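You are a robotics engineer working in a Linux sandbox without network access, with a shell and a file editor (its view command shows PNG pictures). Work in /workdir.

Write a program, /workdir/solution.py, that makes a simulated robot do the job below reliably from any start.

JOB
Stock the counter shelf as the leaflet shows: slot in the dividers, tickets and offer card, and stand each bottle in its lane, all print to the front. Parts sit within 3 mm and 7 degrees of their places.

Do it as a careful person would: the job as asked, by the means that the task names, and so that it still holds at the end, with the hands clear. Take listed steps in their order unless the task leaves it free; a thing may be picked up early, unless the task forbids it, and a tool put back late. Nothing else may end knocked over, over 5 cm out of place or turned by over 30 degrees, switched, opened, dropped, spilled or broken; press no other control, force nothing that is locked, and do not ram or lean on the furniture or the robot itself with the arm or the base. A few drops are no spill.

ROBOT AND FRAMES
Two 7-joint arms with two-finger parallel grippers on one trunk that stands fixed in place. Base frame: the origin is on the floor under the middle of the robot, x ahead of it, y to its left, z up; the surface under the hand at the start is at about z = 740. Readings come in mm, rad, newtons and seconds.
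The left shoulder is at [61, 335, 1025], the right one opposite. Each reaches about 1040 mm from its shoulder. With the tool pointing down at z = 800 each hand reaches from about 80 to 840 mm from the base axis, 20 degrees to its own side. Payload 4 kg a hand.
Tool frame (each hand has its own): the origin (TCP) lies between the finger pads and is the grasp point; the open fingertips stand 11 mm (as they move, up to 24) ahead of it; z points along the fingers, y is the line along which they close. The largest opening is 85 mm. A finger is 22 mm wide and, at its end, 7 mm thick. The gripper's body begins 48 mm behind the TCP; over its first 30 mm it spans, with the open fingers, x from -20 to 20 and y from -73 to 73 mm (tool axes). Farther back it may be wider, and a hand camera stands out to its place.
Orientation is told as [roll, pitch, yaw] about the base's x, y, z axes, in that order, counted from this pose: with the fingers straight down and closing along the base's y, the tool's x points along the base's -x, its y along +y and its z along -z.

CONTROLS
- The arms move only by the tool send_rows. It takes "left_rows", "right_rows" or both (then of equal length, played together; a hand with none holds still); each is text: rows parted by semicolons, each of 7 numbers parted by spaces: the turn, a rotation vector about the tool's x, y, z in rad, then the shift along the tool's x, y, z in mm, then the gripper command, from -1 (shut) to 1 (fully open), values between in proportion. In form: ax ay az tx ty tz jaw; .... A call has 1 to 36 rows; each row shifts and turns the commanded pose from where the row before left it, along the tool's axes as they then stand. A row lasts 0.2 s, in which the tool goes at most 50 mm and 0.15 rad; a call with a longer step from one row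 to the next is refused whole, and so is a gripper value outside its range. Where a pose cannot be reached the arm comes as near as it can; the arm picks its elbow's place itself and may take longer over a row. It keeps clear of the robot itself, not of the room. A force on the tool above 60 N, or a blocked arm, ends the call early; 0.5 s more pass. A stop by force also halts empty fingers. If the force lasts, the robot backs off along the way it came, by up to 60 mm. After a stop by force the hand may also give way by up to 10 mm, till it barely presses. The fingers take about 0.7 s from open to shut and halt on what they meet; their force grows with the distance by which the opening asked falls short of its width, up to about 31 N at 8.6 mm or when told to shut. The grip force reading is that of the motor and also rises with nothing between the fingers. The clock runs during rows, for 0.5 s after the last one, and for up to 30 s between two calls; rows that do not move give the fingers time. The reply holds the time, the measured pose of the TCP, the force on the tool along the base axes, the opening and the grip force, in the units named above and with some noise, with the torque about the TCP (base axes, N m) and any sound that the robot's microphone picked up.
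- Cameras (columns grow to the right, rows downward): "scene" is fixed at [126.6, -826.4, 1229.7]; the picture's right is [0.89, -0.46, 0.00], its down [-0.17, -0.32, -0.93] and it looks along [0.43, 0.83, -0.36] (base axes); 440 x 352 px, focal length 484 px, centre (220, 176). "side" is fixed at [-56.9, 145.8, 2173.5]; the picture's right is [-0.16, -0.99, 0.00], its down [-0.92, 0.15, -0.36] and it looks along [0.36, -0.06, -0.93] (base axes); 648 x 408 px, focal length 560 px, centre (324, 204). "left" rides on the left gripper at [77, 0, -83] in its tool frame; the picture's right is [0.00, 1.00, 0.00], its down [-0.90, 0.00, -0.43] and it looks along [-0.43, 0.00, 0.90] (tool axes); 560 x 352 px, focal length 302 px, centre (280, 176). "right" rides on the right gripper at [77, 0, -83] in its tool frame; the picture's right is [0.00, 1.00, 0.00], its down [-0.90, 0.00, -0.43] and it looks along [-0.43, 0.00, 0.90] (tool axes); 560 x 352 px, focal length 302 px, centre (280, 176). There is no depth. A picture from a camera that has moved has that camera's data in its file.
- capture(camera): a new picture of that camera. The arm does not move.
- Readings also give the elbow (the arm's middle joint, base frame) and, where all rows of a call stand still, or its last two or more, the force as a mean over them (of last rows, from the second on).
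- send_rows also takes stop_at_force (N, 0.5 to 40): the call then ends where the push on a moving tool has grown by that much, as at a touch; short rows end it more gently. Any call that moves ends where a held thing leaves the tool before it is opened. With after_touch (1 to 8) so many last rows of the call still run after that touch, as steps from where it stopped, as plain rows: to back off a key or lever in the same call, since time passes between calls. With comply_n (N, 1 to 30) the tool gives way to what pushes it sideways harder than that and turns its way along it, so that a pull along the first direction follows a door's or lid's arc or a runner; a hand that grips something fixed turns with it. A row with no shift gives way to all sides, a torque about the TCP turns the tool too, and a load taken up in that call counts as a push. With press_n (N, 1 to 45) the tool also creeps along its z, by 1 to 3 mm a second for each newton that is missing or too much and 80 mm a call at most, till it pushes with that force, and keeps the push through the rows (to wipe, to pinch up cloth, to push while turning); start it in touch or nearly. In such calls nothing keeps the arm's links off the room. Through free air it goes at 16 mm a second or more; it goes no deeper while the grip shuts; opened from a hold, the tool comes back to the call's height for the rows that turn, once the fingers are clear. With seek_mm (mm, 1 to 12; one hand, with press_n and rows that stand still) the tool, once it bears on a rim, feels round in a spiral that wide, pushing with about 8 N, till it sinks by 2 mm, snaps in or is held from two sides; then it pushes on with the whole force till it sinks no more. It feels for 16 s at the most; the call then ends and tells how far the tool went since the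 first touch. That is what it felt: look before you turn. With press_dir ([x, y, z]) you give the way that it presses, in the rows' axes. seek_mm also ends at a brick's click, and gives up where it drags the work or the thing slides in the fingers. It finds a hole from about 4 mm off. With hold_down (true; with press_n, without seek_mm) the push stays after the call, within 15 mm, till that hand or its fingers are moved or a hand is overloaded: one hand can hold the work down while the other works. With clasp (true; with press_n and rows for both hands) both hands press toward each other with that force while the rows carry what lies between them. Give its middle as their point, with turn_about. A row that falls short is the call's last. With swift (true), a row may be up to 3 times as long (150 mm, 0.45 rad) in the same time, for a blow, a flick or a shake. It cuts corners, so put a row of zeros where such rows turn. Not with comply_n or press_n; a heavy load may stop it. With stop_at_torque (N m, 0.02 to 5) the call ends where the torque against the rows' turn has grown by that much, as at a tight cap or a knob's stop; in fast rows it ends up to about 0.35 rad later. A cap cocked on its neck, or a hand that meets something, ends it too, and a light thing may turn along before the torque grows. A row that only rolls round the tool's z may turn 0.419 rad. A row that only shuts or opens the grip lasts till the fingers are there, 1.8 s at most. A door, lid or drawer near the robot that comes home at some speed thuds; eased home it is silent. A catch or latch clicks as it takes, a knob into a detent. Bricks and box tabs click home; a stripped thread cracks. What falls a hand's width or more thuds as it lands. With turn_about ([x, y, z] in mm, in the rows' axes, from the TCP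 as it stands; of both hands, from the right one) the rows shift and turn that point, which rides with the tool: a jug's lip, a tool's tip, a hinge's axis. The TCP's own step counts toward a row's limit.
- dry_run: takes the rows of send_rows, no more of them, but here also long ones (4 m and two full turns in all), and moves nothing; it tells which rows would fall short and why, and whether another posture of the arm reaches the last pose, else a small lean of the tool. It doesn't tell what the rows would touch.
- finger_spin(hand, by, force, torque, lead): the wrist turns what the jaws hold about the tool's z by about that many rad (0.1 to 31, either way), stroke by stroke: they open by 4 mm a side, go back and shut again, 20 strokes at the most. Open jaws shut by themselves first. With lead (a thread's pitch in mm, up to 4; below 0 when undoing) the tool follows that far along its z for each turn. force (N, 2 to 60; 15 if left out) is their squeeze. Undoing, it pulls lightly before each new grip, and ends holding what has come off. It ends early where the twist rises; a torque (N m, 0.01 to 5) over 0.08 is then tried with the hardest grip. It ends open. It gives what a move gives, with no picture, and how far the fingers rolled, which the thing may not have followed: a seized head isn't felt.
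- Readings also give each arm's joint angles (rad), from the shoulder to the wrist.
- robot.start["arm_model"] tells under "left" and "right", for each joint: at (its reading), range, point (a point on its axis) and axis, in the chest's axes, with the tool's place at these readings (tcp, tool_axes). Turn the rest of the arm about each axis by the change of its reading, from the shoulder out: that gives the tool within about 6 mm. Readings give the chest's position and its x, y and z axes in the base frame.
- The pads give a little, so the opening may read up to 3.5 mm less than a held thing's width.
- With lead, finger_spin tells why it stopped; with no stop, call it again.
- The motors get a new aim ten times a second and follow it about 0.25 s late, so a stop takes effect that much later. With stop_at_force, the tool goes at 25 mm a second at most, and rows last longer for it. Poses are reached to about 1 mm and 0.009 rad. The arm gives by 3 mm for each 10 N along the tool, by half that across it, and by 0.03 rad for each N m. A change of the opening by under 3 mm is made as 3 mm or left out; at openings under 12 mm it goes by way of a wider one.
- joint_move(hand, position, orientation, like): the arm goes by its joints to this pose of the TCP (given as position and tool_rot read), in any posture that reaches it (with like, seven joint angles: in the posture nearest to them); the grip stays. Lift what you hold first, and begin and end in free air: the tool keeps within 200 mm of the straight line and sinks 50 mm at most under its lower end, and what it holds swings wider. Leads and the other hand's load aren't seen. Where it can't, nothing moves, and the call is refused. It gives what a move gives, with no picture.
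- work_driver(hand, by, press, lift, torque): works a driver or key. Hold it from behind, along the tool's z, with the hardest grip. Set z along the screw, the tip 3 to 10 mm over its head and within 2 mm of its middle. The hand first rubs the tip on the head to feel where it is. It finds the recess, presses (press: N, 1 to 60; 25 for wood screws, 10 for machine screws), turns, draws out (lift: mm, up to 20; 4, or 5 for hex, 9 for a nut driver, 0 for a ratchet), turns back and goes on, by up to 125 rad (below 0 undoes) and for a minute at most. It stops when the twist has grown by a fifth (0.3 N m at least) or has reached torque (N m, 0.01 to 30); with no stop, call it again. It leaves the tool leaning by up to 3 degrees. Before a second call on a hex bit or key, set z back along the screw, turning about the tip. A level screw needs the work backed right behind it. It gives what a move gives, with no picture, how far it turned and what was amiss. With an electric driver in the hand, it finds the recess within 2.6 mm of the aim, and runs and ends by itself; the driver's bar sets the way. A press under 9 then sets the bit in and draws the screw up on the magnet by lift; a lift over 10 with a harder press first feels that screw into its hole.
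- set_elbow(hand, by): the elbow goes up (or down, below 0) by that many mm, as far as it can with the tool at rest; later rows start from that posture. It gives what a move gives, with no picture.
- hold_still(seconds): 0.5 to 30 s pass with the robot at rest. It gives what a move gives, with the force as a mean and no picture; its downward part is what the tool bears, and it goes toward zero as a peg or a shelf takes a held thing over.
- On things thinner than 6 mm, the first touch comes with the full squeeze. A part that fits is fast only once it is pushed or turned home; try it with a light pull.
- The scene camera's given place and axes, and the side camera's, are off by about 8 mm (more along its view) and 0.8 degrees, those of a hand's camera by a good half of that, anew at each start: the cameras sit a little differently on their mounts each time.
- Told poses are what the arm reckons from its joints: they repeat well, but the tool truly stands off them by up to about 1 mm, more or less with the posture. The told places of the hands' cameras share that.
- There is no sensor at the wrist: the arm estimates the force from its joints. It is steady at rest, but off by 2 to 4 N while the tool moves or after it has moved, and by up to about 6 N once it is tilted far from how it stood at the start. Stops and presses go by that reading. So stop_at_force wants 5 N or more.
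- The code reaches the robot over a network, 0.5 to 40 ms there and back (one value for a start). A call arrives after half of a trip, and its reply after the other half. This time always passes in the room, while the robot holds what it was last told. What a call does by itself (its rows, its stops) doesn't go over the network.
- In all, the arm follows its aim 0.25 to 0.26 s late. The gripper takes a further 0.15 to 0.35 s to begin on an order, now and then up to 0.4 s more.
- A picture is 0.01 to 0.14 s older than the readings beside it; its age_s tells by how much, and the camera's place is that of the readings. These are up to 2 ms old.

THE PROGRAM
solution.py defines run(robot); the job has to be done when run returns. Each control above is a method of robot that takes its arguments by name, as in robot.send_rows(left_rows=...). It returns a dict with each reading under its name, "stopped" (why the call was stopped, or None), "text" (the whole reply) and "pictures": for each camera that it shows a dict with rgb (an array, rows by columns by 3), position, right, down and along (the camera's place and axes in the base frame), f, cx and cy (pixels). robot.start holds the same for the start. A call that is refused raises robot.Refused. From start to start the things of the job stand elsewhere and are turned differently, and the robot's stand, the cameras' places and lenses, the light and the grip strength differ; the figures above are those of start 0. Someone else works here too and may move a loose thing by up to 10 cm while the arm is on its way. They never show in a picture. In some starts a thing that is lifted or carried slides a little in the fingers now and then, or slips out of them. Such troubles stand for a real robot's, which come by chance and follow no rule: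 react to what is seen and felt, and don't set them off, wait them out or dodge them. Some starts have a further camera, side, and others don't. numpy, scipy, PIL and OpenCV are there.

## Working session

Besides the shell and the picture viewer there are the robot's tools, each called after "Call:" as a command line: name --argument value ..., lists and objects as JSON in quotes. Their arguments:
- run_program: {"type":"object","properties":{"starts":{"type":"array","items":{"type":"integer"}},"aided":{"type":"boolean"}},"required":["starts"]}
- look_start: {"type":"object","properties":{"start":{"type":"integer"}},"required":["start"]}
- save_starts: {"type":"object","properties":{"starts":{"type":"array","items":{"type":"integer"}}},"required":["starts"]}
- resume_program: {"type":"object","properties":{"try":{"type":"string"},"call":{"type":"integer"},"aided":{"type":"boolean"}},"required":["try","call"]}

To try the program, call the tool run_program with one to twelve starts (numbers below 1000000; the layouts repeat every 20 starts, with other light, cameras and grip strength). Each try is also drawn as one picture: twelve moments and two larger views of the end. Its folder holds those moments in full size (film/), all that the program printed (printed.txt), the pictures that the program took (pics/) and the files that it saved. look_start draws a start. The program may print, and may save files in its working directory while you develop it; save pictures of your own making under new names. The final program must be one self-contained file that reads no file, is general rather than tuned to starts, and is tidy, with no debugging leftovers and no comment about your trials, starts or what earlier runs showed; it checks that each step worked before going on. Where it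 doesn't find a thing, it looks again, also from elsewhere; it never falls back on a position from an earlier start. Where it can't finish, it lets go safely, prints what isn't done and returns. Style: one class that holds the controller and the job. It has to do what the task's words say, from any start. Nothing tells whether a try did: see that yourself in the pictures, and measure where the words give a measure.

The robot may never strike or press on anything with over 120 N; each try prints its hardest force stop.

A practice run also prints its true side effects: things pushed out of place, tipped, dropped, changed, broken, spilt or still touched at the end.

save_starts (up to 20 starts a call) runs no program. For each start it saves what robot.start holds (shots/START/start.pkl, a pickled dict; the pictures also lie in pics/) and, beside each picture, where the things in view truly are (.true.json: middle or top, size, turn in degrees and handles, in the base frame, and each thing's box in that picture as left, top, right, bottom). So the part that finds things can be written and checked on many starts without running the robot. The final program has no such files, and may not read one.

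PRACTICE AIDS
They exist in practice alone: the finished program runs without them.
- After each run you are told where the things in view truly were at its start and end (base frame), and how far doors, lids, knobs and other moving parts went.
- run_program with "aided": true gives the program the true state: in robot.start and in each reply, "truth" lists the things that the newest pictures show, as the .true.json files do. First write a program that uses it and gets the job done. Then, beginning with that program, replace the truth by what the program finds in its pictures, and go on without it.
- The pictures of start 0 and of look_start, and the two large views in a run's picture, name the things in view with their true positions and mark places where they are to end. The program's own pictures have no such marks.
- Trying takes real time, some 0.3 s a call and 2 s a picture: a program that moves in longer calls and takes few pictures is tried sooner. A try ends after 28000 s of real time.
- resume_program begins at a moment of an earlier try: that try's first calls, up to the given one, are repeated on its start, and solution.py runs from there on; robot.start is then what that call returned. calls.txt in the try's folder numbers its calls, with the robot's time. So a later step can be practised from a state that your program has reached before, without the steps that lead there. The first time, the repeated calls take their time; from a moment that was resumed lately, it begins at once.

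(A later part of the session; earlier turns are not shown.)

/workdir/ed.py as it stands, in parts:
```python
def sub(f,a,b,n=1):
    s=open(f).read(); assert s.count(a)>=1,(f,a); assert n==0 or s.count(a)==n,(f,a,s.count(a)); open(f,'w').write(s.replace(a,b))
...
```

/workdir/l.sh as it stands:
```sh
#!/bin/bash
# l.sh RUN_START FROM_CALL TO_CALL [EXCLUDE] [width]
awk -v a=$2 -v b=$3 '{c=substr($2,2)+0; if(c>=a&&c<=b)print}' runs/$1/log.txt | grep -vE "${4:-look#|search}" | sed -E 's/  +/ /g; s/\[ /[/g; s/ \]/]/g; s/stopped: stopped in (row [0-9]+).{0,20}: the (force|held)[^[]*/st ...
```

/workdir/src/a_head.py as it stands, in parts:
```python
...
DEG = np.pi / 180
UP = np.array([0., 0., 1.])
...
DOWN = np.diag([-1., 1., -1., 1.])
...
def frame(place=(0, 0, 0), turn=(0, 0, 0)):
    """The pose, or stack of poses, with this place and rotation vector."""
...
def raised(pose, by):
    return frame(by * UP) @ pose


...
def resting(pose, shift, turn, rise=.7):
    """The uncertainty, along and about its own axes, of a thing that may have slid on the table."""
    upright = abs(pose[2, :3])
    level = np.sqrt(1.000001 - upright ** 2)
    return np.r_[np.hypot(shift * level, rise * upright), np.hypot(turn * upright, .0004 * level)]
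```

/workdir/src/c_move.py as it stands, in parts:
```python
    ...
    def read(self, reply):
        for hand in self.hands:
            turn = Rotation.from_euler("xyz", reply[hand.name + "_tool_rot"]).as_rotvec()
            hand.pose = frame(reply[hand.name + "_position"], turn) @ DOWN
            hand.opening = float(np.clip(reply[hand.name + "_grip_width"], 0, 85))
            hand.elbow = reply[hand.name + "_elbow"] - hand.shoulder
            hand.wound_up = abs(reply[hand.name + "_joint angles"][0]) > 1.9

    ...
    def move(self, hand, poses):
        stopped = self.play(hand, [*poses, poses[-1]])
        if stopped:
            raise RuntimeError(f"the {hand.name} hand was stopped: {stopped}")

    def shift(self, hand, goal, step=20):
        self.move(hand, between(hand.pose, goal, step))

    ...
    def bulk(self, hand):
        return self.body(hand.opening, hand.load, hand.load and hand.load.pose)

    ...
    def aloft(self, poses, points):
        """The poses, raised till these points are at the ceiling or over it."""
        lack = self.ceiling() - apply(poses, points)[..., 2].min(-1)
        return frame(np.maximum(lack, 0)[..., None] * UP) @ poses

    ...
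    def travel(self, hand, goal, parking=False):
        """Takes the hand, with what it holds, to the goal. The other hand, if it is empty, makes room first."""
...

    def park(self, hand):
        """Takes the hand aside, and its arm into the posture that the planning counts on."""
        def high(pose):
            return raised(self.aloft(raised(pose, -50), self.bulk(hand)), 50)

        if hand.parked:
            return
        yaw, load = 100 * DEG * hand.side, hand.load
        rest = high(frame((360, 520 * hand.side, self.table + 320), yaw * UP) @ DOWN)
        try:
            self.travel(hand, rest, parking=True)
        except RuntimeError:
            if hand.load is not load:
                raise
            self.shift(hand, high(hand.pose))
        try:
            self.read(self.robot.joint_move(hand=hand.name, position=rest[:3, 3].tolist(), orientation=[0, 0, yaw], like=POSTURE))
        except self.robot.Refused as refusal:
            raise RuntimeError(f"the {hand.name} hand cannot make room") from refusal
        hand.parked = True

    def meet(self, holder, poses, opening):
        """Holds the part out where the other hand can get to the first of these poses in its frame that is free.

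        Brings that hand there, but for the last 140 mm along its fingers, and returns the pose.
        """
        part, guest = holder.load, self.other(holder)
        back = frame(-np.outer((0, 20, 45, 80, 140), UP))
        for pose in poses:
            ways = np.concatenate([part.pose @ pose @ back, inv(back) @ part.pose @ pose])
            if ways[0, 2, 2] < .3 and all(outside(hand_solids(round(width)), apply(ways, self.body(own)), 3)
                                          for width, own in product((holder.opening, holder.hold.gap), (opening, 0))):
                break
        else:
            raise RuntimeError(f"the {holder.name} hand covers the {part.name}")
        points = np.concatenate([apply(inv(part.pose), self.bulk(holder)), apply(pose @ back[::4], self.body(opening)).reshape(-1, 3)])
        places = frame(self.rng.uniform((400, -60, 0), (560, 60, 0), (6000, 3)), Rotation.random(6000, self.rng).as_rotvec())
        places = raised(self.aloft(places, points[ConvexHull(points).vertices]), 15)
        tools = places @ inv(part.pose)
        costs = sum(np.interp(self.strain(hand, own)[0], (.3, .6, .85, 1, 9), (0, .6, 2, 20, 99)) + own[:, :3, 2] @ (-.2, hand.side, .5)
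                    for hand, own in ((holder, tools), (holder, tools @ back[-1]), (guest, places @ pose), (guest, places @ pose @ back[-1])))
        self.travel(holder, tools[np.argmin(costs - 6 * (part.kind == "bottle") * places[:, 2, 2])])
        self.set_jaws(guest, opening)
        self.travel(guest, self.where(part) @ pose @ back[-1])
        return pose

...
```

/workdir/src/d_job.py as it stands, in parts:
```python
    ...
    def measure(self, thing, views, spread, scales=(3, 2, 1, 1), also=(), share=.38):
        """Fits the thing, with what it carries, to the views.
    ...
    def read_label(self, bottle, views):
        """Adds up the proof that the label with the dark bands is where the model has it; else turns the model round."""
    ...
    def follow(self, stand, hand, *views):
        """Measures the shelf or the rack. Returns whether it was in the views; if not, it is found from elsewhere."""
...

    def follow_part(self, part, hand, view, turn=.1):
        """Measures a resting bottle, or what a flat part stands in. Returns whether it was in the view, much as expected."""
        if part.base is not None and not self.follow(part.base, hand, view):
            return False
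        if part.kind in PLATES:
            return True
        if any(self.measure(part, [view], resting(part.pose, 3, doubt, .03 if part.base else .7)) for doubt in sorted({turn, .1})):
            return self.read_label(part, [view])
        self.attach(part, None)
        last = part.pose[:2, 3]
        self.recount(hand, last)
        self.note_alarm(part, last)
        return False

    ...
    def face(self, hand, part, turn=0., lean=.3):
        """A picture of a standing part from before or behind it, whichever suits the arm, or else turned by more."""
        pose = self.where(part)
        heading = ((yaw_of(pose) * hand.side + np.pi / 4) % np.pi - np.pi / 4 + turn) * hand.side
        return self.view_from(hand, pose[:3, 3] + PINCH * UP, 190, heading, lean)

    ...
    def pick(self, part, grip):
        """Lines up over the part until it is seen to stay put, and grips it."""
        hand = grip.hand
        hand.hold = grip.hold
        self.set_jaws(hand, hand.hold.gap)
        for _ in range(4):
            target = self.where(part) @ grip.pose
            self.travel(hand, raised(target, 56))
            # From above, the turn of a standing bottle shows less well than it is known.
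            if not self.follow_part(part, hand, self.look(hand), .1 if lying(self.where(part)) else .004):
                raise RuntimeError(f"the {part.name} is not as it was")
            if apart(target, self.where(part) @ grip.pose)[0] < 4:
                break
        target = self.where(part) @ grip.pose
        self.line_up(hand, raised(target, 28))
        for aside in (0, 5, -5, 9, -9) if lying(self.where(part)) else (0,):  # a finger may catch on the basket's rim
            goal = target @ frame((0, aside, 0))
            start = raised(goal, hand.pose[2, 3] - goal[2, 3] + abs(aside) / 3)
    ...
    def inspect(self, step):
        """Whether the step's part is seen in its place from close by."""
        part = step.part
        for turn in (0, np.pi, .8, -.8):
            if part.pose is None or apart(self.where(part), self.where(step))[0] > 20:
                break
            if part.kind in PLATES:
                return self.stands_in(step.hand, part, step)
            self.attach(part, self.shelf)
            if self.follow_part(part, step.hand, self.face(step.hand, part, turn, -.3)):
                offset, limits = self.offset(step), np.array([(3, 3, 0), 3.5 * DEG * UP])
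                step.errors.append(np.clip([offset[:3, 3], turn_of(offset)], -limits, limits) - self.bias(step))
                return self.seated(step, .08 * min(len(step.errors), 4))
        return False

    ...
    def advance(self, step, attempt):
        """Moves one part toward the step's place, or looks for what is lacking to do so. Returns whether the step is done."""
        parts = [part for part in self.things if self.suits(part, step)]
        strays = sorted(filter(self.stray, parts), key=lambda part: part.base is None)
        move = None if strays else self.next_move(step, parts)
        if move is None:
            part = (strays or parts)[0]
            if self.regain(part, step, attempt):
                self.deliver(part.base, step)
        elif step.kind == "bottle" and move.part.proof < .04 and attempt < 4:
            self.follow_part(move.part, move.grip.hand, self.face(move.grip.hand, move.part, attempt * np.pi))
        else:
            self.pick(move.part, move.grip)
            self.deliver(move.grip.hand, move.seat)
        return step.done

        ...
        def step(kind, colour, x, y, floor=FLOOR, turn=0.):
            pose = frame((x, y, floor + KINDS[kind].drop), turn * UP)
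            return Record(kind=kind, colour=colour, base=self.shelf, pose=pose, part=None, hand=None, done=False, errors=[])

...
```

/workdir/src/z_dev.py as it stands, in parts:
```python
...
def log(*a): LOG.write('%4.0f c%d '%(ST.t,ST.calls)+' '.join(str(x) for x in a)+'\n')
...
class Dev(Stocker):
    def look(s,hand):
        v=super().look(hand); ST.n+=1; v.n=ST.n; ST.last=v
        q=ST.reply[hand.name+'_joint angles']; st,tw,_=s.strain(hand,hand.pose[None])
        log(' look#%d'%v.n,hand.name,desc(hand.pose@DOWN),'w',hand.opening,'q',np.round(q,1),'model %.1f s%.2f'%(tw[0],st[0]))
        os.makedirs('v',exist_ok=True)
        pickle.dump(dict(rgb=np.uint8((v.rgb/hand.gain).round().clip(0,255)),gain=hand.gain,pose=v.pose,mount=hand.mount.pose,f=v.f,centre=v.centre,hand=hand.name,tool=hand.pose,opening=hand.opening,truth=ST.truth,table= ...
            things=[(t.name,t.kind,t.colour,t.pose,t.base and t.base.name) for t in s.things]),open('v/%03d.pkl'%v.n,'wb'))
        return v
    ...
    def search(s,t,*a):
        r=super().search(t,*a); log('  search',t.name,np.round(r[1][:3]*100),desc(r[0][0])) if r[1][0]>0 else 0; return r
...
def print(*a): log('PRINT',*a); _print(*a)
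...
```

```bash
cd /workdir && grep -n "POSTURE" src/a_head.py; sed -n 138,146p runs/038_start76/calls.txt | cut -c1-150; cat > solution.py <<'E'
import numpy as np
POSTURE = None
def run(robot):
    s=robot.start
    print(s['right_position'],s['right_tool_rot'],s['right_joint angles'],s['right_grip_width'],s['left_position'],s['left_elbow'])
    like=LIKE
    for p,yaw in (((360,-520,1110),-100),((360,-520,1180),-100),((430,-520,1110),-100),((450,-560,1200),-100),((450,-560,1200),-40)):
        try:
            r=robot.joint_move(hand='right',position=list(p),orientation=[0,0,np.radians(yaw)],like=like); print(p,yaw,'ok',r['right_joint angles']); break
        except robot.Refused as e: print(p,yaw,e)
E
python - <<'E'
import re
p=re.search(r'POSTURE = (\[.*?\])',open('/workdir/src/a_head.py').read())
print(p)
s=open('/workdir/solution.py').read().replace('LIKE',p[1]) if p else None
if s: open('/workdir/solution.py','w').write(s)
E
```

```text
29:POSTURE = [-.8, .2, -.2, 1.5, 0., 1.5, 2.]
138 341.4 s send_rows
139 342.9 s joint_move
140 342.9 s dry_run
141 350.6 s send_rows
142 358.4 s send_rows
143 359.4 s send_rows
144 360.4 s send_rows
145 361.4 s send_rows
146 362.4 s send_rows
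<re.Match object; span=(1116, 1158), match='POSTURE = [-.8, .2, -.2, 1.5, 0., 1.5, 2.]'>
```

Call:
resume_program --try "038_start76" --call 142 --aided true

```text
start 76: the program ran to its end; ended at 359 s after 5 calls; force stops 0; side effects: divider is still touched; picture: runs/039_start76/film.png
truly, at the start (base frame, mm): counter shelf middle [634.0, 38.0, 827.0], turned -84.0 degrees; shelf divider middle [414.0, 179.0, 776.0], turned -89.0 degrees; shelf divider middle [452.0, 180.0, 776.0], turned -89.0 degrees; shelf divider middle [416.0, 77.0, 776.0], turned -89.0 degrees; shelf divider middle [454.0, 78.0, 776.0], turned -89.0 degrees; shelf ticket middle [458.0, -104.0, 768.0], turned -89.0 degrees; shelf ticket middle [418.0, -25.0, 768.0], turned -89.0 degrees; shelf ticket middle [495.0, -63.0, 768.0], turned -89.0 degrees; shelf ticket middle [420.0, -105.0, 768.0], turned -89.0 degrees; shelf ticket middle [456.0, -24.0, 768.0], turned -89.0 degrees; special offer card middle [491.0, 130.0, 787.0], turned -89.0 degrees; small toilet gel bottle middle [511.0, -220.0, 819.0], turned 99.0 degrees; small toilet gel bottle middle [615.0, -319.0, 819.0], turned 108.0 degrees; small floor cleaner bottle middle [513.0, -329.0, 819.0], turned -13.0 degrees; small floor cleaner bottle middle [679.0, -227.0, 819.0], turned -123.0 degrees; small dish liquid bottle middle [594.0, -230.0, 819.0], turned 42.0 degrees
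truly, at the end (base frame, mm): counter shelf middle [634.0, 38.0, 827.0], turned -84.0 degrees; shelf divider middle [417.0, 179.0, 776.0], turned -89.0 degrees; shelf divider middle [366.0, -490.0, 1020.0], turned 80.0 degrees; shelf divider middle [418.0, 77.0, 776.0], turned -89.0 degrees; shelf divider middle [456.0, 77.0, 776.0], turned -89.0 degrees; shelf ticket middle [458.0, -105.0, 768.0], turned -89.0 degrees; shelf ticket middle [419.0, -25.0, 768.0], turned -89.0 degrees; shelf ticket middle [496.0, -64.0, 768.0], turned -89.0 degrees; shelf ticket middle [420.0, -105.0, 768.0], turned -89.0 degrees; shelf ticket middle [457.0, -25.0, 768.0], turned -89.0 degrees; special offer card middle [495.0, 129.0, 787.0], turned -89.0 degrees; small toilet gel bottle middle [511.0, -220.0, 819.0], turned 99.0 degrees; small toilet gel bottle middle [615.0, -319.0, 819.0], turned 108.0 degrees; small floor cleaner bottle middle [513.0, -329.0, 819.0], turned -13.0 degrees; small floor cleaner bottle middle [679.0, -227.0, 819.0], turned -123.0 degrees; small dish liquid bottle middle [594.0, -230.0, 819.0], turned 42.0 degrees
[360.7, -520.0, 1066.0] [-0.004, 0.0, -1.747] [-2.82, -0.267, -1.941, 1.642, -0.251, 1.408, 2.306] 2.8 [360.0, 519.9, 1060.1] [89.9, 376.9, 1441.9]
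(360, -520, 1110) -100 it found no way there; nothing moved
(360, -520, 1180) -100 it found no way there; nothing moved
(430, -520, 1110) -100 it found no way there; nothing moved
(450, -560, 1200) -100 it found no way there; nothing moved
(450, -560, 1200) -40 it found no way there; nothing moved
```

```bash
cd /workdir && cat > solution.py <<'E'
import numpy as np
def run(robot):
    s=robot.start
    like=np.array([-.8, .2, -.2, 1.5, 0., 1.5, 2.]); q0=np.array(s['right_joint angles'])
    for share in (.25,.5,.75,1):
        try:
            r=robot.joint_move(hand='right',position=[360,-520,1066],orientation=[0,0,np.radians(-100)],like=list(q0+share*(like-q0))); print(share,'ok',r['right_joint angles'],r['t'])
        except robot.Refused as e: print(share,e)
E
```

```text
(no output)
```

Call:
resume_program --try "038_start76" --call 142

```text
start 76: the program ran to its end; ended at 359 s after 4 calls; force stops 0; side effects: divider is still touched; picture: runs/040_start76/film.png
truly, at the start (base frame, mm): counter shelf middle [634.0, 38.0, 827.0], turned -84.0 degrees; shelf divider middle [414.0, 179.0, 776.0], turned -89.0 degrees; shelf divider middle [452.0, 180.0, 776.0], turned -89.0 degrees; shelf divider middle [416.0, 77.0, 776.0], turned -89.0 degrees; shelf divider middle [454.0, 78.0, 776.0], turned -89.0 degrees; shelf ticket middle [458.0, -104.0, 768.0], turned -89.0 degrees; shelf ticket middle [418.0, -25.0, 768.0], turned -89.0 degrees; shelf ticket middle [495.0, -63.0, 768.0], turned -89.0 degrees; shelf ticket middle [420.0, -105.0, 768.0], turned -89.0 degrees; shelf ticket middle [456.0, -24.0, 768.0], turned -89.0 degrees; special offer card middle [491.0, 130.0, 787.0], turned -89.0 degrees; small toilet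 gel bottle middle [511.0, -220.0, 819.0], turned 99.0 degrees; small toilet gel bottle middle [615.0, -319.0, 819.0], turned 108.0 degrees; small floor cleaner bottle middle [513.0, -329.0, 819.0], turned -13.0 degrees; small floor cleaner bottle middle [679.0, -227.0, 819.0], turned -123.0 degrees; small dish liquid bottle middle [594.0, -230.0, 819.0], turned 42.0 degrees
truly, at the end (base frame, mm): counter shelf middle [634.0, 38.0, 827.0], turned -84.0 degrees; shelf divider middle [417.0, 179.0, 776.0], turned -89.0 degrees; shelf divider middle [365.0, -491.0, 1020.0], turned 80.0 degrees; shelf divider middle [418.0, 77.0, 776.0], turned -89.0 degrees; shelf divider middle [456.0, 77.0, 776.0], turned -89.0 degrees; shelf ticket middle [458.0, -105.0, 768.0], turned -89.0 degrees; shelf ticket middle [419.0, -25.0, 768.0], turned -89.0 degrees; shelf ticket middle [496.0, -64.0, 768.0], turned -89.0 degrees; shelf ticket middle [420.0, -105.0, 768.0], turned -89.0 degrees; shelf ticket middle [457.0, -25.0, 768.0], turned -89.0 degrees; special offer card middle [495.0, 129.0, 787.0], turned -89.0 degrees; small toilet gel bottle middle [511.0, -220.0, 819.0], turned 99.0 degrees; small toilet gel bottle middle [615.0, -319.0, 819.0], turned 108.0 degrees; small floor cleaner bottle middle [513.0, -329.0, 819.0], turned -13.0 degrees; small floor cleaner bottle middle [679.0, -227.0, 819.0], turned -123.0 degrees; small dish liquid bottle middle [594.0, -230.0, 819.0], turned 42.0 degrees
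0.25 ok [-2.801, -0.279, -1.902, 1.644, -0.265, 1.414, 2.325] 359.3
0.5 it found no way there; nothing moved
0.75 it found no way there; nothing moved
1 it found no way there; nothing moved
```

```bash
cd /workdir && cat > solution.py <<'E'
import numpy as np
def run(robot):
    s=robot.start
    like=[-.8, .2, -.2, 1.5, 0., 1.5, 2.]; q=s['right_joint angles']
    for p,l in (((320,-500,1066),1),((280,-480,1066),1),((280,-480,1066),0),((280,-480,1066),1),((360,-520,1066),1)):
        try:
            r=robot.joint_move(hand='right',position=list(p),orientation=[0,0,np.radians(-100)],like=like if l else q); q=r['right_joint angles']; print(p,l,'ok',q,r['t'])
        except robot.Refused as e: print(p,l,e)
E
```

```text
(no output)
```

Call:
resume_program --try "038_start76" --call 142

```text
start 76: the program ran to its end; ended at 366 s after 5 calls; force stops 0; side effects: divider is still touched; picture: runs/041_start76/film.png
truly, at the start (base frame, mm): counter shelf middle [634.0, 38.0, 827.0], turned -84.0 degrees; shelf divider middle [414.0, 179.0, 776.0], turned -89.0 degrees; shelf divider middle [452.0, 180.0, 776.0], turned -89.0 degrees; shelf divider middle [416.0, 77.0, 776.0], turned -89.0 degrees; shelf divider middle [454.0, 78.0, 776.0], turned -89.0 degrees; shelf ticket middle [458.0, -104.0, 768.0], turned -89.0 degrees; shelf ticket middle [418.0, -25.0, 768.0], turned -89.0 degrees; shelf ticket middle [495.0, -63.0, 768.0], turned -89.0 degrees; shelf ticket middle [420.0, -105.0, 768.0], turned -89.0 degrees; shelf ticket middle [456.0, -24.0, 768.0], turned -89.0 degrees; special offer card middle [491.0, 130.0, 787.0], turned -89.0 degrees; small toilet gel bottle middle [511.0, -220.0, 819.0], turned 99.0 degrees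; small toilet gel bottle middle [615.0, -319.0, 819.0], turned 108.0 degrees; small floor cleaner bottle middle [513.0, -329.0, 819.0], turned -13.0 degrees; small floor cleaner bottle middle [679.0, -227.0, 819.0], turned -123.0 degrees; small dish liquid bottle middle [594.0, -230.0, 819.0], turned 42.0 degrees
truly, at the end (base frame, mm): counter shelf middle [634.0, 38.0, 827.0], turned -84.0 degrees; shelf divider middle [417.0, 179.0, 776.0], turned -89.0 degrees; shelf divider middle [365.0, -490.0, 1020.0], turned 80.0 degrees; shelf divider middle [418.0, 77.0, 776.0], turned -89.0 degrees; shelf divider middle [456.0, 77.0, 776.0], turned -89.0 degrees; shelf ticket middle [458.0, -105.0, 768.0], turned -89.0 degrees; shelf ticket middle [419.0, -25.0, 768.0], turned -89.0 degrees; shelf ticket middle [496.0, -64.0, 768.0], turned -89.0 degrees; shelf ticket middle [420.0, -105.0, 768.0], turned -89.0 degrees; shelf ticket middle [457.0, -25.0, 768.0], turned -89.0 degrees; special offer card middle [495.0, 129.0, 787.0], turned -89.0 degrees; small toilet gel bottle middle [511.0, -220.0, 819.0], turned 99.0 degrees; small toilet gel bottle middle [615.0, -319.0, 819.0], turned 108.0 degrees; small floor cleaner bottle middle [513.0, -329.0, 819.0], turned -13.0 degrees; small floor cleaner bottle middle [679.0, -227.0, 819.0], turned -123.0 degrees; small dish liquid bottle middle [594.0, -230.0, 819.0], turned 42.0 degrees
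(320, -500, 1066) 1 it found no way there; nothing moved
(280, -480, 1066) 1 it found no way there; nothing moved
(280, -480, 1066) 0 ok [-2.238, 0.276, -1.915, 1.855, 0.264, 1.395, 1.655] 361.1
(280, -480, 1066) 1 it found no way there; nothing moved
(360, -520, 1066) 1 ok [-0.892, 0.133, -0.374, 1.66, 0.049, 1.358, 1.911] 365.9
```

```bash
cd /workdir && cat ed.py; cat > /tmp/e.py <<'E'
from ed import *
s=open(C).read()
a=s.index("    def park(self, hand):"); b=s.index("    def meet(")
s=s[:a]+'''    def park(self, hand):
        """Takes the hand aside and, as far as it goes, its arm into the posture that the planning counts on."""
        def high(pose):
            return raised(self.aloft(raised(pose, -50), self.bulk(hand)), 50)

        def unwind():
            try:
                self.read(self.robot.joint_move(hand=hand.name, position=rest[:3, 3].tolist(), orientation=[0, 0, yaw], like=POSTURE))
            except self.robot.Refused:
                return False
            return True

        if hand.parked:
            return
        yaw, load = 100 * DEG * hand.side, hand.load
        rest = high(frame((360, 520 * hand.side, self.table + 320), yaw * UP) @ DOWN)
        try:
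            self.travel(hand, rest, parking=True)
            if not unwind():  # nearer to the shoulder the arm changes its posture more easily
                self.shift(hand, frame((-80, -40 * hand.side, 0)) @ rest)
                unwind()
        except RuntimeError:
            if hand.load is not load:
                raise
            self.shift(hand, high(hand.pose))
            if not unwind():
                raise
        hand.parked = True

'''+s[b:]
open(C,'w').write(s)
sub(D,'''    def follow_part(self, part, hand, view, turn=.1):
        """Measures a resting bottle, or what a flat part stands in. Returns whether it was in the view, much as expected."""
        if part.base is not None and not self.follow(part.base, hand, view):''','''    def follow_part(self, part, hand, views, turn=.1):
        """Measures a resting bottle, or what a flat part stands in. Returns whether it was in the views, much as expected."""
        if part.base is not None and not self.follow(part.base, hand, *views):''')
sub(D,'''self.measure(part, [view], resting(part.pose, 3, doubt, .03 if part.base else .7)) for doubt in sorted({turn, .1})):
            return self.read_label(part, [view])''','''self.measure(part, views, resting(part.pose, 3, doubt, .03 if part.base else .7)) for doubt in sorted({turn, .1})):
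            return self.read_label(part, views)''')
sub(D,"self.follow_part(part, hand, self.look(hand), .1","self.follow_part(part, hand, [self.look(hand)], .1")
sub(D,"if self.follow_part(part, step.hand, self.face(step.hand, part, turn, -.3)):","if self.follow_part(part, step.hand, [self.face(step.hand, part, turn, lean) for lean in (-.3, .3)]):")
sub(D,"self.follow_part(move.part, move.grip.hand, self.face(move.grip.hand, move.part, attempt * np.pi))","self.follow_part(move.part, move.grip.hand, [self.face(move.grip.hand, move.part, attempt * np.pi)])")
sub(D,'''"""Whether the step's part is seen in its place from close by."""''','''"""Whether the step's part is seen in its place from close by. A bottle's place shows from above, its turn from aslant."""''')
E
PYTHONPATH=. python /tmp/e.py; grep -n "follow_part" src/*.py | cut -c1-160; grep -vE "look#|search|  fit" runs/038_start80/log.txt | sed -E 's/  +/ /g' | tail -42 | cut -c1-150
```

```text
def sub(f,a,b,n=1):
    s=open(f).read(); assert s.count(a)>=1,(f,a); assert n==0 or s.count(a)==n,(f,a,s.count(a)); open(f,'w').write(s.replace(a,b))
def swap(f,start,end,new):
    s=open(f).read(); i=s.index(start); k=s.index(end,i+1) if end else len(s); open(f,'w').write(s[:i]+new+s[k:])
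A='src/a_head.py'; B='src/b_see.py'; I='src/b_init.py'; C='src/c_move.py'; D='src/d_job.py'; Z='src/z_dev.py'
src/d_job.py:151:    def follow_part(self, part, hand, views, turn=.1):
src/d_job.py:254:            if not self.follow_part(part, hand, [self.look(hand)], .1 if lying(self.where(part)) else .004):
src/d_job.py:574:            if self.follow_part(part, step.hand, [self.face(step.hand, part, turn, lean) for lean in (-.3, .3)]):
src/d_job.py:593:            self.follow_part(move.part, move.grip.hand, [self.face(move.grip.hand, move.part, attempt * np.pi)])
 360 c189 stopped: stopped in row 10 (right hand): the force on the tool changed by as much as [14.9, 1.9] [[630.9, -117.9, 789.8]]
 360 c189 LOWER 0.2 Terr [0.1 0.3 0.1] 0 tt0
 360 c189 release [-66.4 136.5 37.8] y0.0 t0.3 F [0.1, 0.1, 1.7] Terr [0.1 0.3 0.1] 0 tt0
 370 c194 INSPECT ticket 3 True [ 0.1 0.3 -0.3] [-0. 0.2 -0. ] Terr [-0.4 0.4 -0.5] 0 tt0 real 1040 cpu 94
 370 c194 PICK ticket 0 green right 0.00 [361.3 -52. 777.8] y6.1 t0.0 grip [ 0. 3.3 11.7] y-90.0 t11.2
 386 c206 held w 1.9 Terr [-0.5 0. 0.4] -0 tt0
 389 c208 SOUND ['heard: thud']
 389 c208 DROP ticket 0 9 [363.1 -48.6 967.6] y-85.5 t168.6
 389 c208 PRINT Setback: dropped
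 403 c216 PICK ticket 0 green right 0.00 [361.5 -52.5 779.3] y6.2 t1.1 grip [ 0. 3.3 11.7] y-90.0 t11.2
 436 c235 PRINT Setback: the fingers missed the ticket 0
 436 c235 PICK ticket 0 green right 0.00 [361.5 -52.3 779.6] y6.2 t1.4 grip [ 0. 3.3 11.7] y-90.0 t11.2
 470 c256 PRINT Setback: the fingers missed the ticket 0
 470 c256 PICK ticket 0 green right 0.00 [361. -52.1 780. ] y6.2 t1.7 grip [ 0. 3.3 11.7] y-90.0 t11.2
 502 c274 PRINT Setback: the fingers missed the ticket 0
 502 c274 PICK ticket 0 green right 0.00 [361. -51.8 780.3] y6.1 t2.0 grip [ 0. 3.3 11.7] y-90.0 t11.2
 534 c293 PRINT Setback: the fingers missed the ticket 0
 534 c293 PICK ticket 0 green right 0.00 [360.7 -51.9 780.5] y6.1 t2.2 grip [ 0. 3.3 11.7] y-90.0 t11.2
 565 c311 PRINT Setback: the fingers missed the ticket 0
 565 c311 PICK ticket 0 green right 0.00 [360.8 -51.4 780.5] y6.1 t2.3 grip [ 0. 3.3 11.7] y-90.0 t11.2
 599 c332 PRINT Setback: the fingers missed the ticket 0
 599 c332 PICK ticket 0 green right 0.00 [361. -51.7 780.2] y6.1 t2.2 grip [ 0. 3.3 11.7] y-90.0 t11.2
 633 c353 PRINT Setback: the fingers missed the ticket 0
 633 c353 PICK ticket 0 green right 0.00 [360.8 -51.4 780.3] y6.1 t2.4 grip [ 0. 3.3 11.7] y-90.0 t11.2
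 668 c374 PRINT Setback: the fingers missed the ticket 0
 668 c374 PICK ticket 0 green right 0.00 [360.9 -51.4 780.3] y6.1 t2.5 grip [ 0. 3.3 11.7] y-90.0 t11.2
 702 c395 PRINT Setback: the fingers missed the ticket 0
 702 c395 PICK ticket 0 green right 0.00 [360.9 -51.6 780.2] y6.2 t2.5 grip [ 0. 3.3 11.7] y-90.0 t11.2
 734 c414 PRINT Setback: the fingers missed the ticket 0
 734 c414 PICK ticket 0 green right 0.00 [361. -51.5 779.9] y6.2 t2.4 grip [ 0. 3.3 11.7] y-90.0 t11.2
 769 c435 PRINT Setback: the fingers missed the ticket 0
 769 c435 PICK ticket 0 green right 0.00 [360.9 -51.5 780. ] y6.2 t2.6 grip [ 0. 3.3 11.7] y-90.0 t11.2
 803 c456 PRINT Setback: the fingers missed the ticket 0
 803 c456 PICK ticket 0 green right 0.00 [360.7 -51.1 780.3] y6.2 t2.8 grip [ 0. 3.3 11.7] y-90.0 t11.2
 837 c477 PRINT Setback: the fingers missed the ticket 0
 837 c477 PICK ticket 0 green right 0.00 [361.2 -51.7 780. ] y6.1 t2.8 grip [ 0. 3.3 11.7] y-90.0 t11.2
 870 c496 PRINT Setback: the fingers missed the ticket 0
 870 c496 PICK ticket 0 green right 0.00 [360.8 -51.9 780.1] y6.2 t2.9 grip [ 0. 3.3 11.7] y-90.0 t11.2
 904 c517 PRINT Setback: the fingers missed the ticket 0
 904 c517 PRINT Stopped, as there were too many setbacks. Not done: green ticket, yellow ticket, red ticket, red ticket, red bottle, red bottle, blue 
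 911 c522 FINAL d0.2 d1.1 d0.1 d0.2 t0.7 t? t? t? t? b? b? b? b? b? b? b? b? b? b? c?
 911 c522 END real 1765
```

```bash
cd /workdir && export OMP_NUM_THREADS=1 OPENBLAS_NUM_THREADS=1; ./l.sh 038_start80 209 260 "search" 130 | grep -E "look|fit ticket"; grep -hB1 "INSPECT ticket.*True" runs/03[1-8]*/log.txt | grep "fit ticket" | sed -E 's/.*ticket [0-9] ([0-9]+)\/([0-9]+) b([0-9.]+).*/\1 \2 \3/' | awk '{printf "%.2f(%d,b%s) \n", $1/$2,$2,$3}' | sort -n | awk 'NR<=25||NR%30==0' | tr -d '\n'; echo; grep -hB1 "INSPECT card.*True" runs/03[1-8]*/log.txt | grep "fit card" | sed -E 's/.*card [0-9] ([0-9]+)\/([0-9]+) b([0-9.]+).*/\1 \2 \3/' | awk '{printf "%.2f(%d,b%s) \n", $1/$2,$2,$3}' | sort -n | awk 'NR<=12||NR%10==0' | tr -d '\n'
```

```text
c212 look#32 right [267.1 -75.4 956.] y-7.7 t17.0 w 14.9 q [0.3 0. -0.7 2.2 0.2 0.6 1.9] model 1.5 s0.39
c212 fit ticket 0 18/89 b0.14 d [-0.1 0.1 -0.2] [-0. 0.2 0.] Terr [27.1 -0.5 21.5] 0 tt105
c216 look#33 right [466.6 -40.7 952.7] y-174.2 t17.1 w 14.9 q [0.5 0.7 -0.1 1.1 -0.1 1.5 -0.5] model -0.6 s0.37
c216 fit ticket 0 36/51 b0.34 d [-0.4 -0.3 1.6] [0. -1.1 0.] Terr [27.7 -1.5 23.3] 0 tt105
c220 look#34 right [360.8 -50.1 846.9] y-83.9 t11.4 w 14.9 q [0.6 0.6 -0.4 1.8 0.5 1. 0.4] model 0.4 s0.00
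c231 look#35 right [268.6 -75.2 955.4] y-7.2 t17.6 w 14.9 q [0.2 0. -0.8 2.2 0.2 0.6 1.9] model 1.5 s0.39
c231 fit ticket 0 3/92 b0.12 d [-0.1 0.1 -0.2] [-0. 0.2 0.] Terr [26.8 -1. 23.1] 0 tt105
c235 look#36 right [464.8 -42.3 952.1] y-173.9 t17.7 w 14.9 q [0.5 0.7 -0.2 1.1 -0. 1.6 -0.5] model -0.6 s0.37
c235 fit ticket 0 34/52 b0.25 d [-0.1 0. 0.3] [0. -0.3 0.] Terr [27.7 -1.3 23.6] 0 tt105
c239 look#37 right [360.3 -49.1 846.4] y-83.7 t11.2 w 14.9 q [0.6 0.6 -0.5 1.8 0.5 1. 0.4] model 0.4 s0.00
c252 look#38 right [268.5 -75.4 955.7] y-7.7 t17.0 w 14.9 q [0.1 0. -0.8 2.2 0.2 0.6 1.9] model 1.5 s0.37
c252 fit ticket 0 0/91 b0.08 d [-0.1 0. -0.2] [-0. 0.2 0.] Terr [26.8 -0.9 23.4] 0 tt105
c256 look#39 right [464.9 -41.4 953.7] y-174.0 t17.1 w 14.9 q [0.4 0.7 -0.2 1.1 0. 1.5 -0.5] model -0.6 s0.36
c256 fit ticket 0 34/52 b0.25 d [-0.1 0.1 0.4] [0. -0.4 0.] Terr [27.3 -1. 24.] 0 tt105
c260 look#40 right [359.3 -49.1 847.8] y-83.7 t11.3 w 14.9 q [0.5 0.6 -0.5 1.8 0.5 1. 0.3] model 0.4 s0.00
0.49(74,b0.55) 0.56(75,b0.59) 0.60(73,b0.57) 0.60(75,b0.51) 0.61(70,b0.54) 0.63(60,b0.58) 0.63(73,b0.51) 0.63(73,b0.51) 0.63(73,b0.51) 0.64(64,b0.58) 0.64(73,b0.43) 0.66(73,b0.57) 0.67(72,b0.49) 0.67(73,b0.51) 0.67(73,b0.52) 0.69(75,b0.63) 0.70(73,b0.55) 0.71(73,b0.45) 0.71(75,b0.58) 0.72(74,b0.57) 0.73(73,b0.49) 0.73(73,b0.51) 0.74(72,b0.53) 0.74(73,b0.60) 0.74(73,b0.60) 0.77(97,b0.80) 0.88(73,b0.71) 0.90(77,b0.87) 0.92(74,b0.79) 0.93(73,b0.79) 0.94(90,b0.91) 0.96(72,b0.91) 1.00(32,b1.00) 
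0.64(279,b0.60) 0.75(256,b0.77) 0.77(259,b0.77) 0.77(266,b0.77) 0.77(268,b0.77) 0.77(268,b0.79) 0.78(271,b0.78) 0.78(276,b0.79) 0.78(90,b0.66) 0.79(267,b0.79) 0.79(267,b0.80) 0.79(269,b0.79) 0.80(263,b0.79) 0.83(331,b0.85) 
```

```bash
cd /workdir && cat > t41.py <<'E'
import glob,re
for f in sorted(glob.glob('runs/03[1-9]*/log.txt')):
    L=open(f).read().split('\n')
    for i,l in enumerate(L):
        m=re.search(r'INSPECT ((divider|ticket|card) \d) True',l)
        if not m: continue
        o=[]
        for k in range(i-1,max(i-14,0),-1):
            if re.search('release|Setback',L[k]): break
            q=re.search(r'fit '+m[1]+r' (\d+/\d+ b[\d.]+)',L[k])
            if q: o.append(q[1])
        if len(o)>1: print(f.split('/')[1],m[1],o[::-1])
E
python t41.py; grep -hB1 "INSPECT divider.*True" runs/03[1-8]*/log.txt | grep "fit divider" | sed -E 's/.*divider [0-9] ([0-9]+)\/([0-9]+) b([0-9.]+).*/\1 \2 \3/' | awk '{printf "%.2f(%d,b%s) \n", $1/$2,$2,$3}' | sort -n | awk 'NR<=10||NR%30==0' | tr -d '\n'
```

```text
033_start73 divider 0 ['5/104 b0.28', '34/100 b0.51']
0.34(100,b0.51) 0.75(100,b0.45) 0.83(98,b0.45) 0.85(96,b0.73) 0.86(96,b0.92) 0.87(103,b0.45) 0.89(102,b0.49) 0.89(103,b0.49) 0.89(107,b0.48) 0.91(106,b0.60) 0.95(93,b0.96) 0.97(94,b0.83) 0.98(97,b0.90) 0.99(94,b0.95) 1.00(103,b1.00) 1.00(94,b1.00) 
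```

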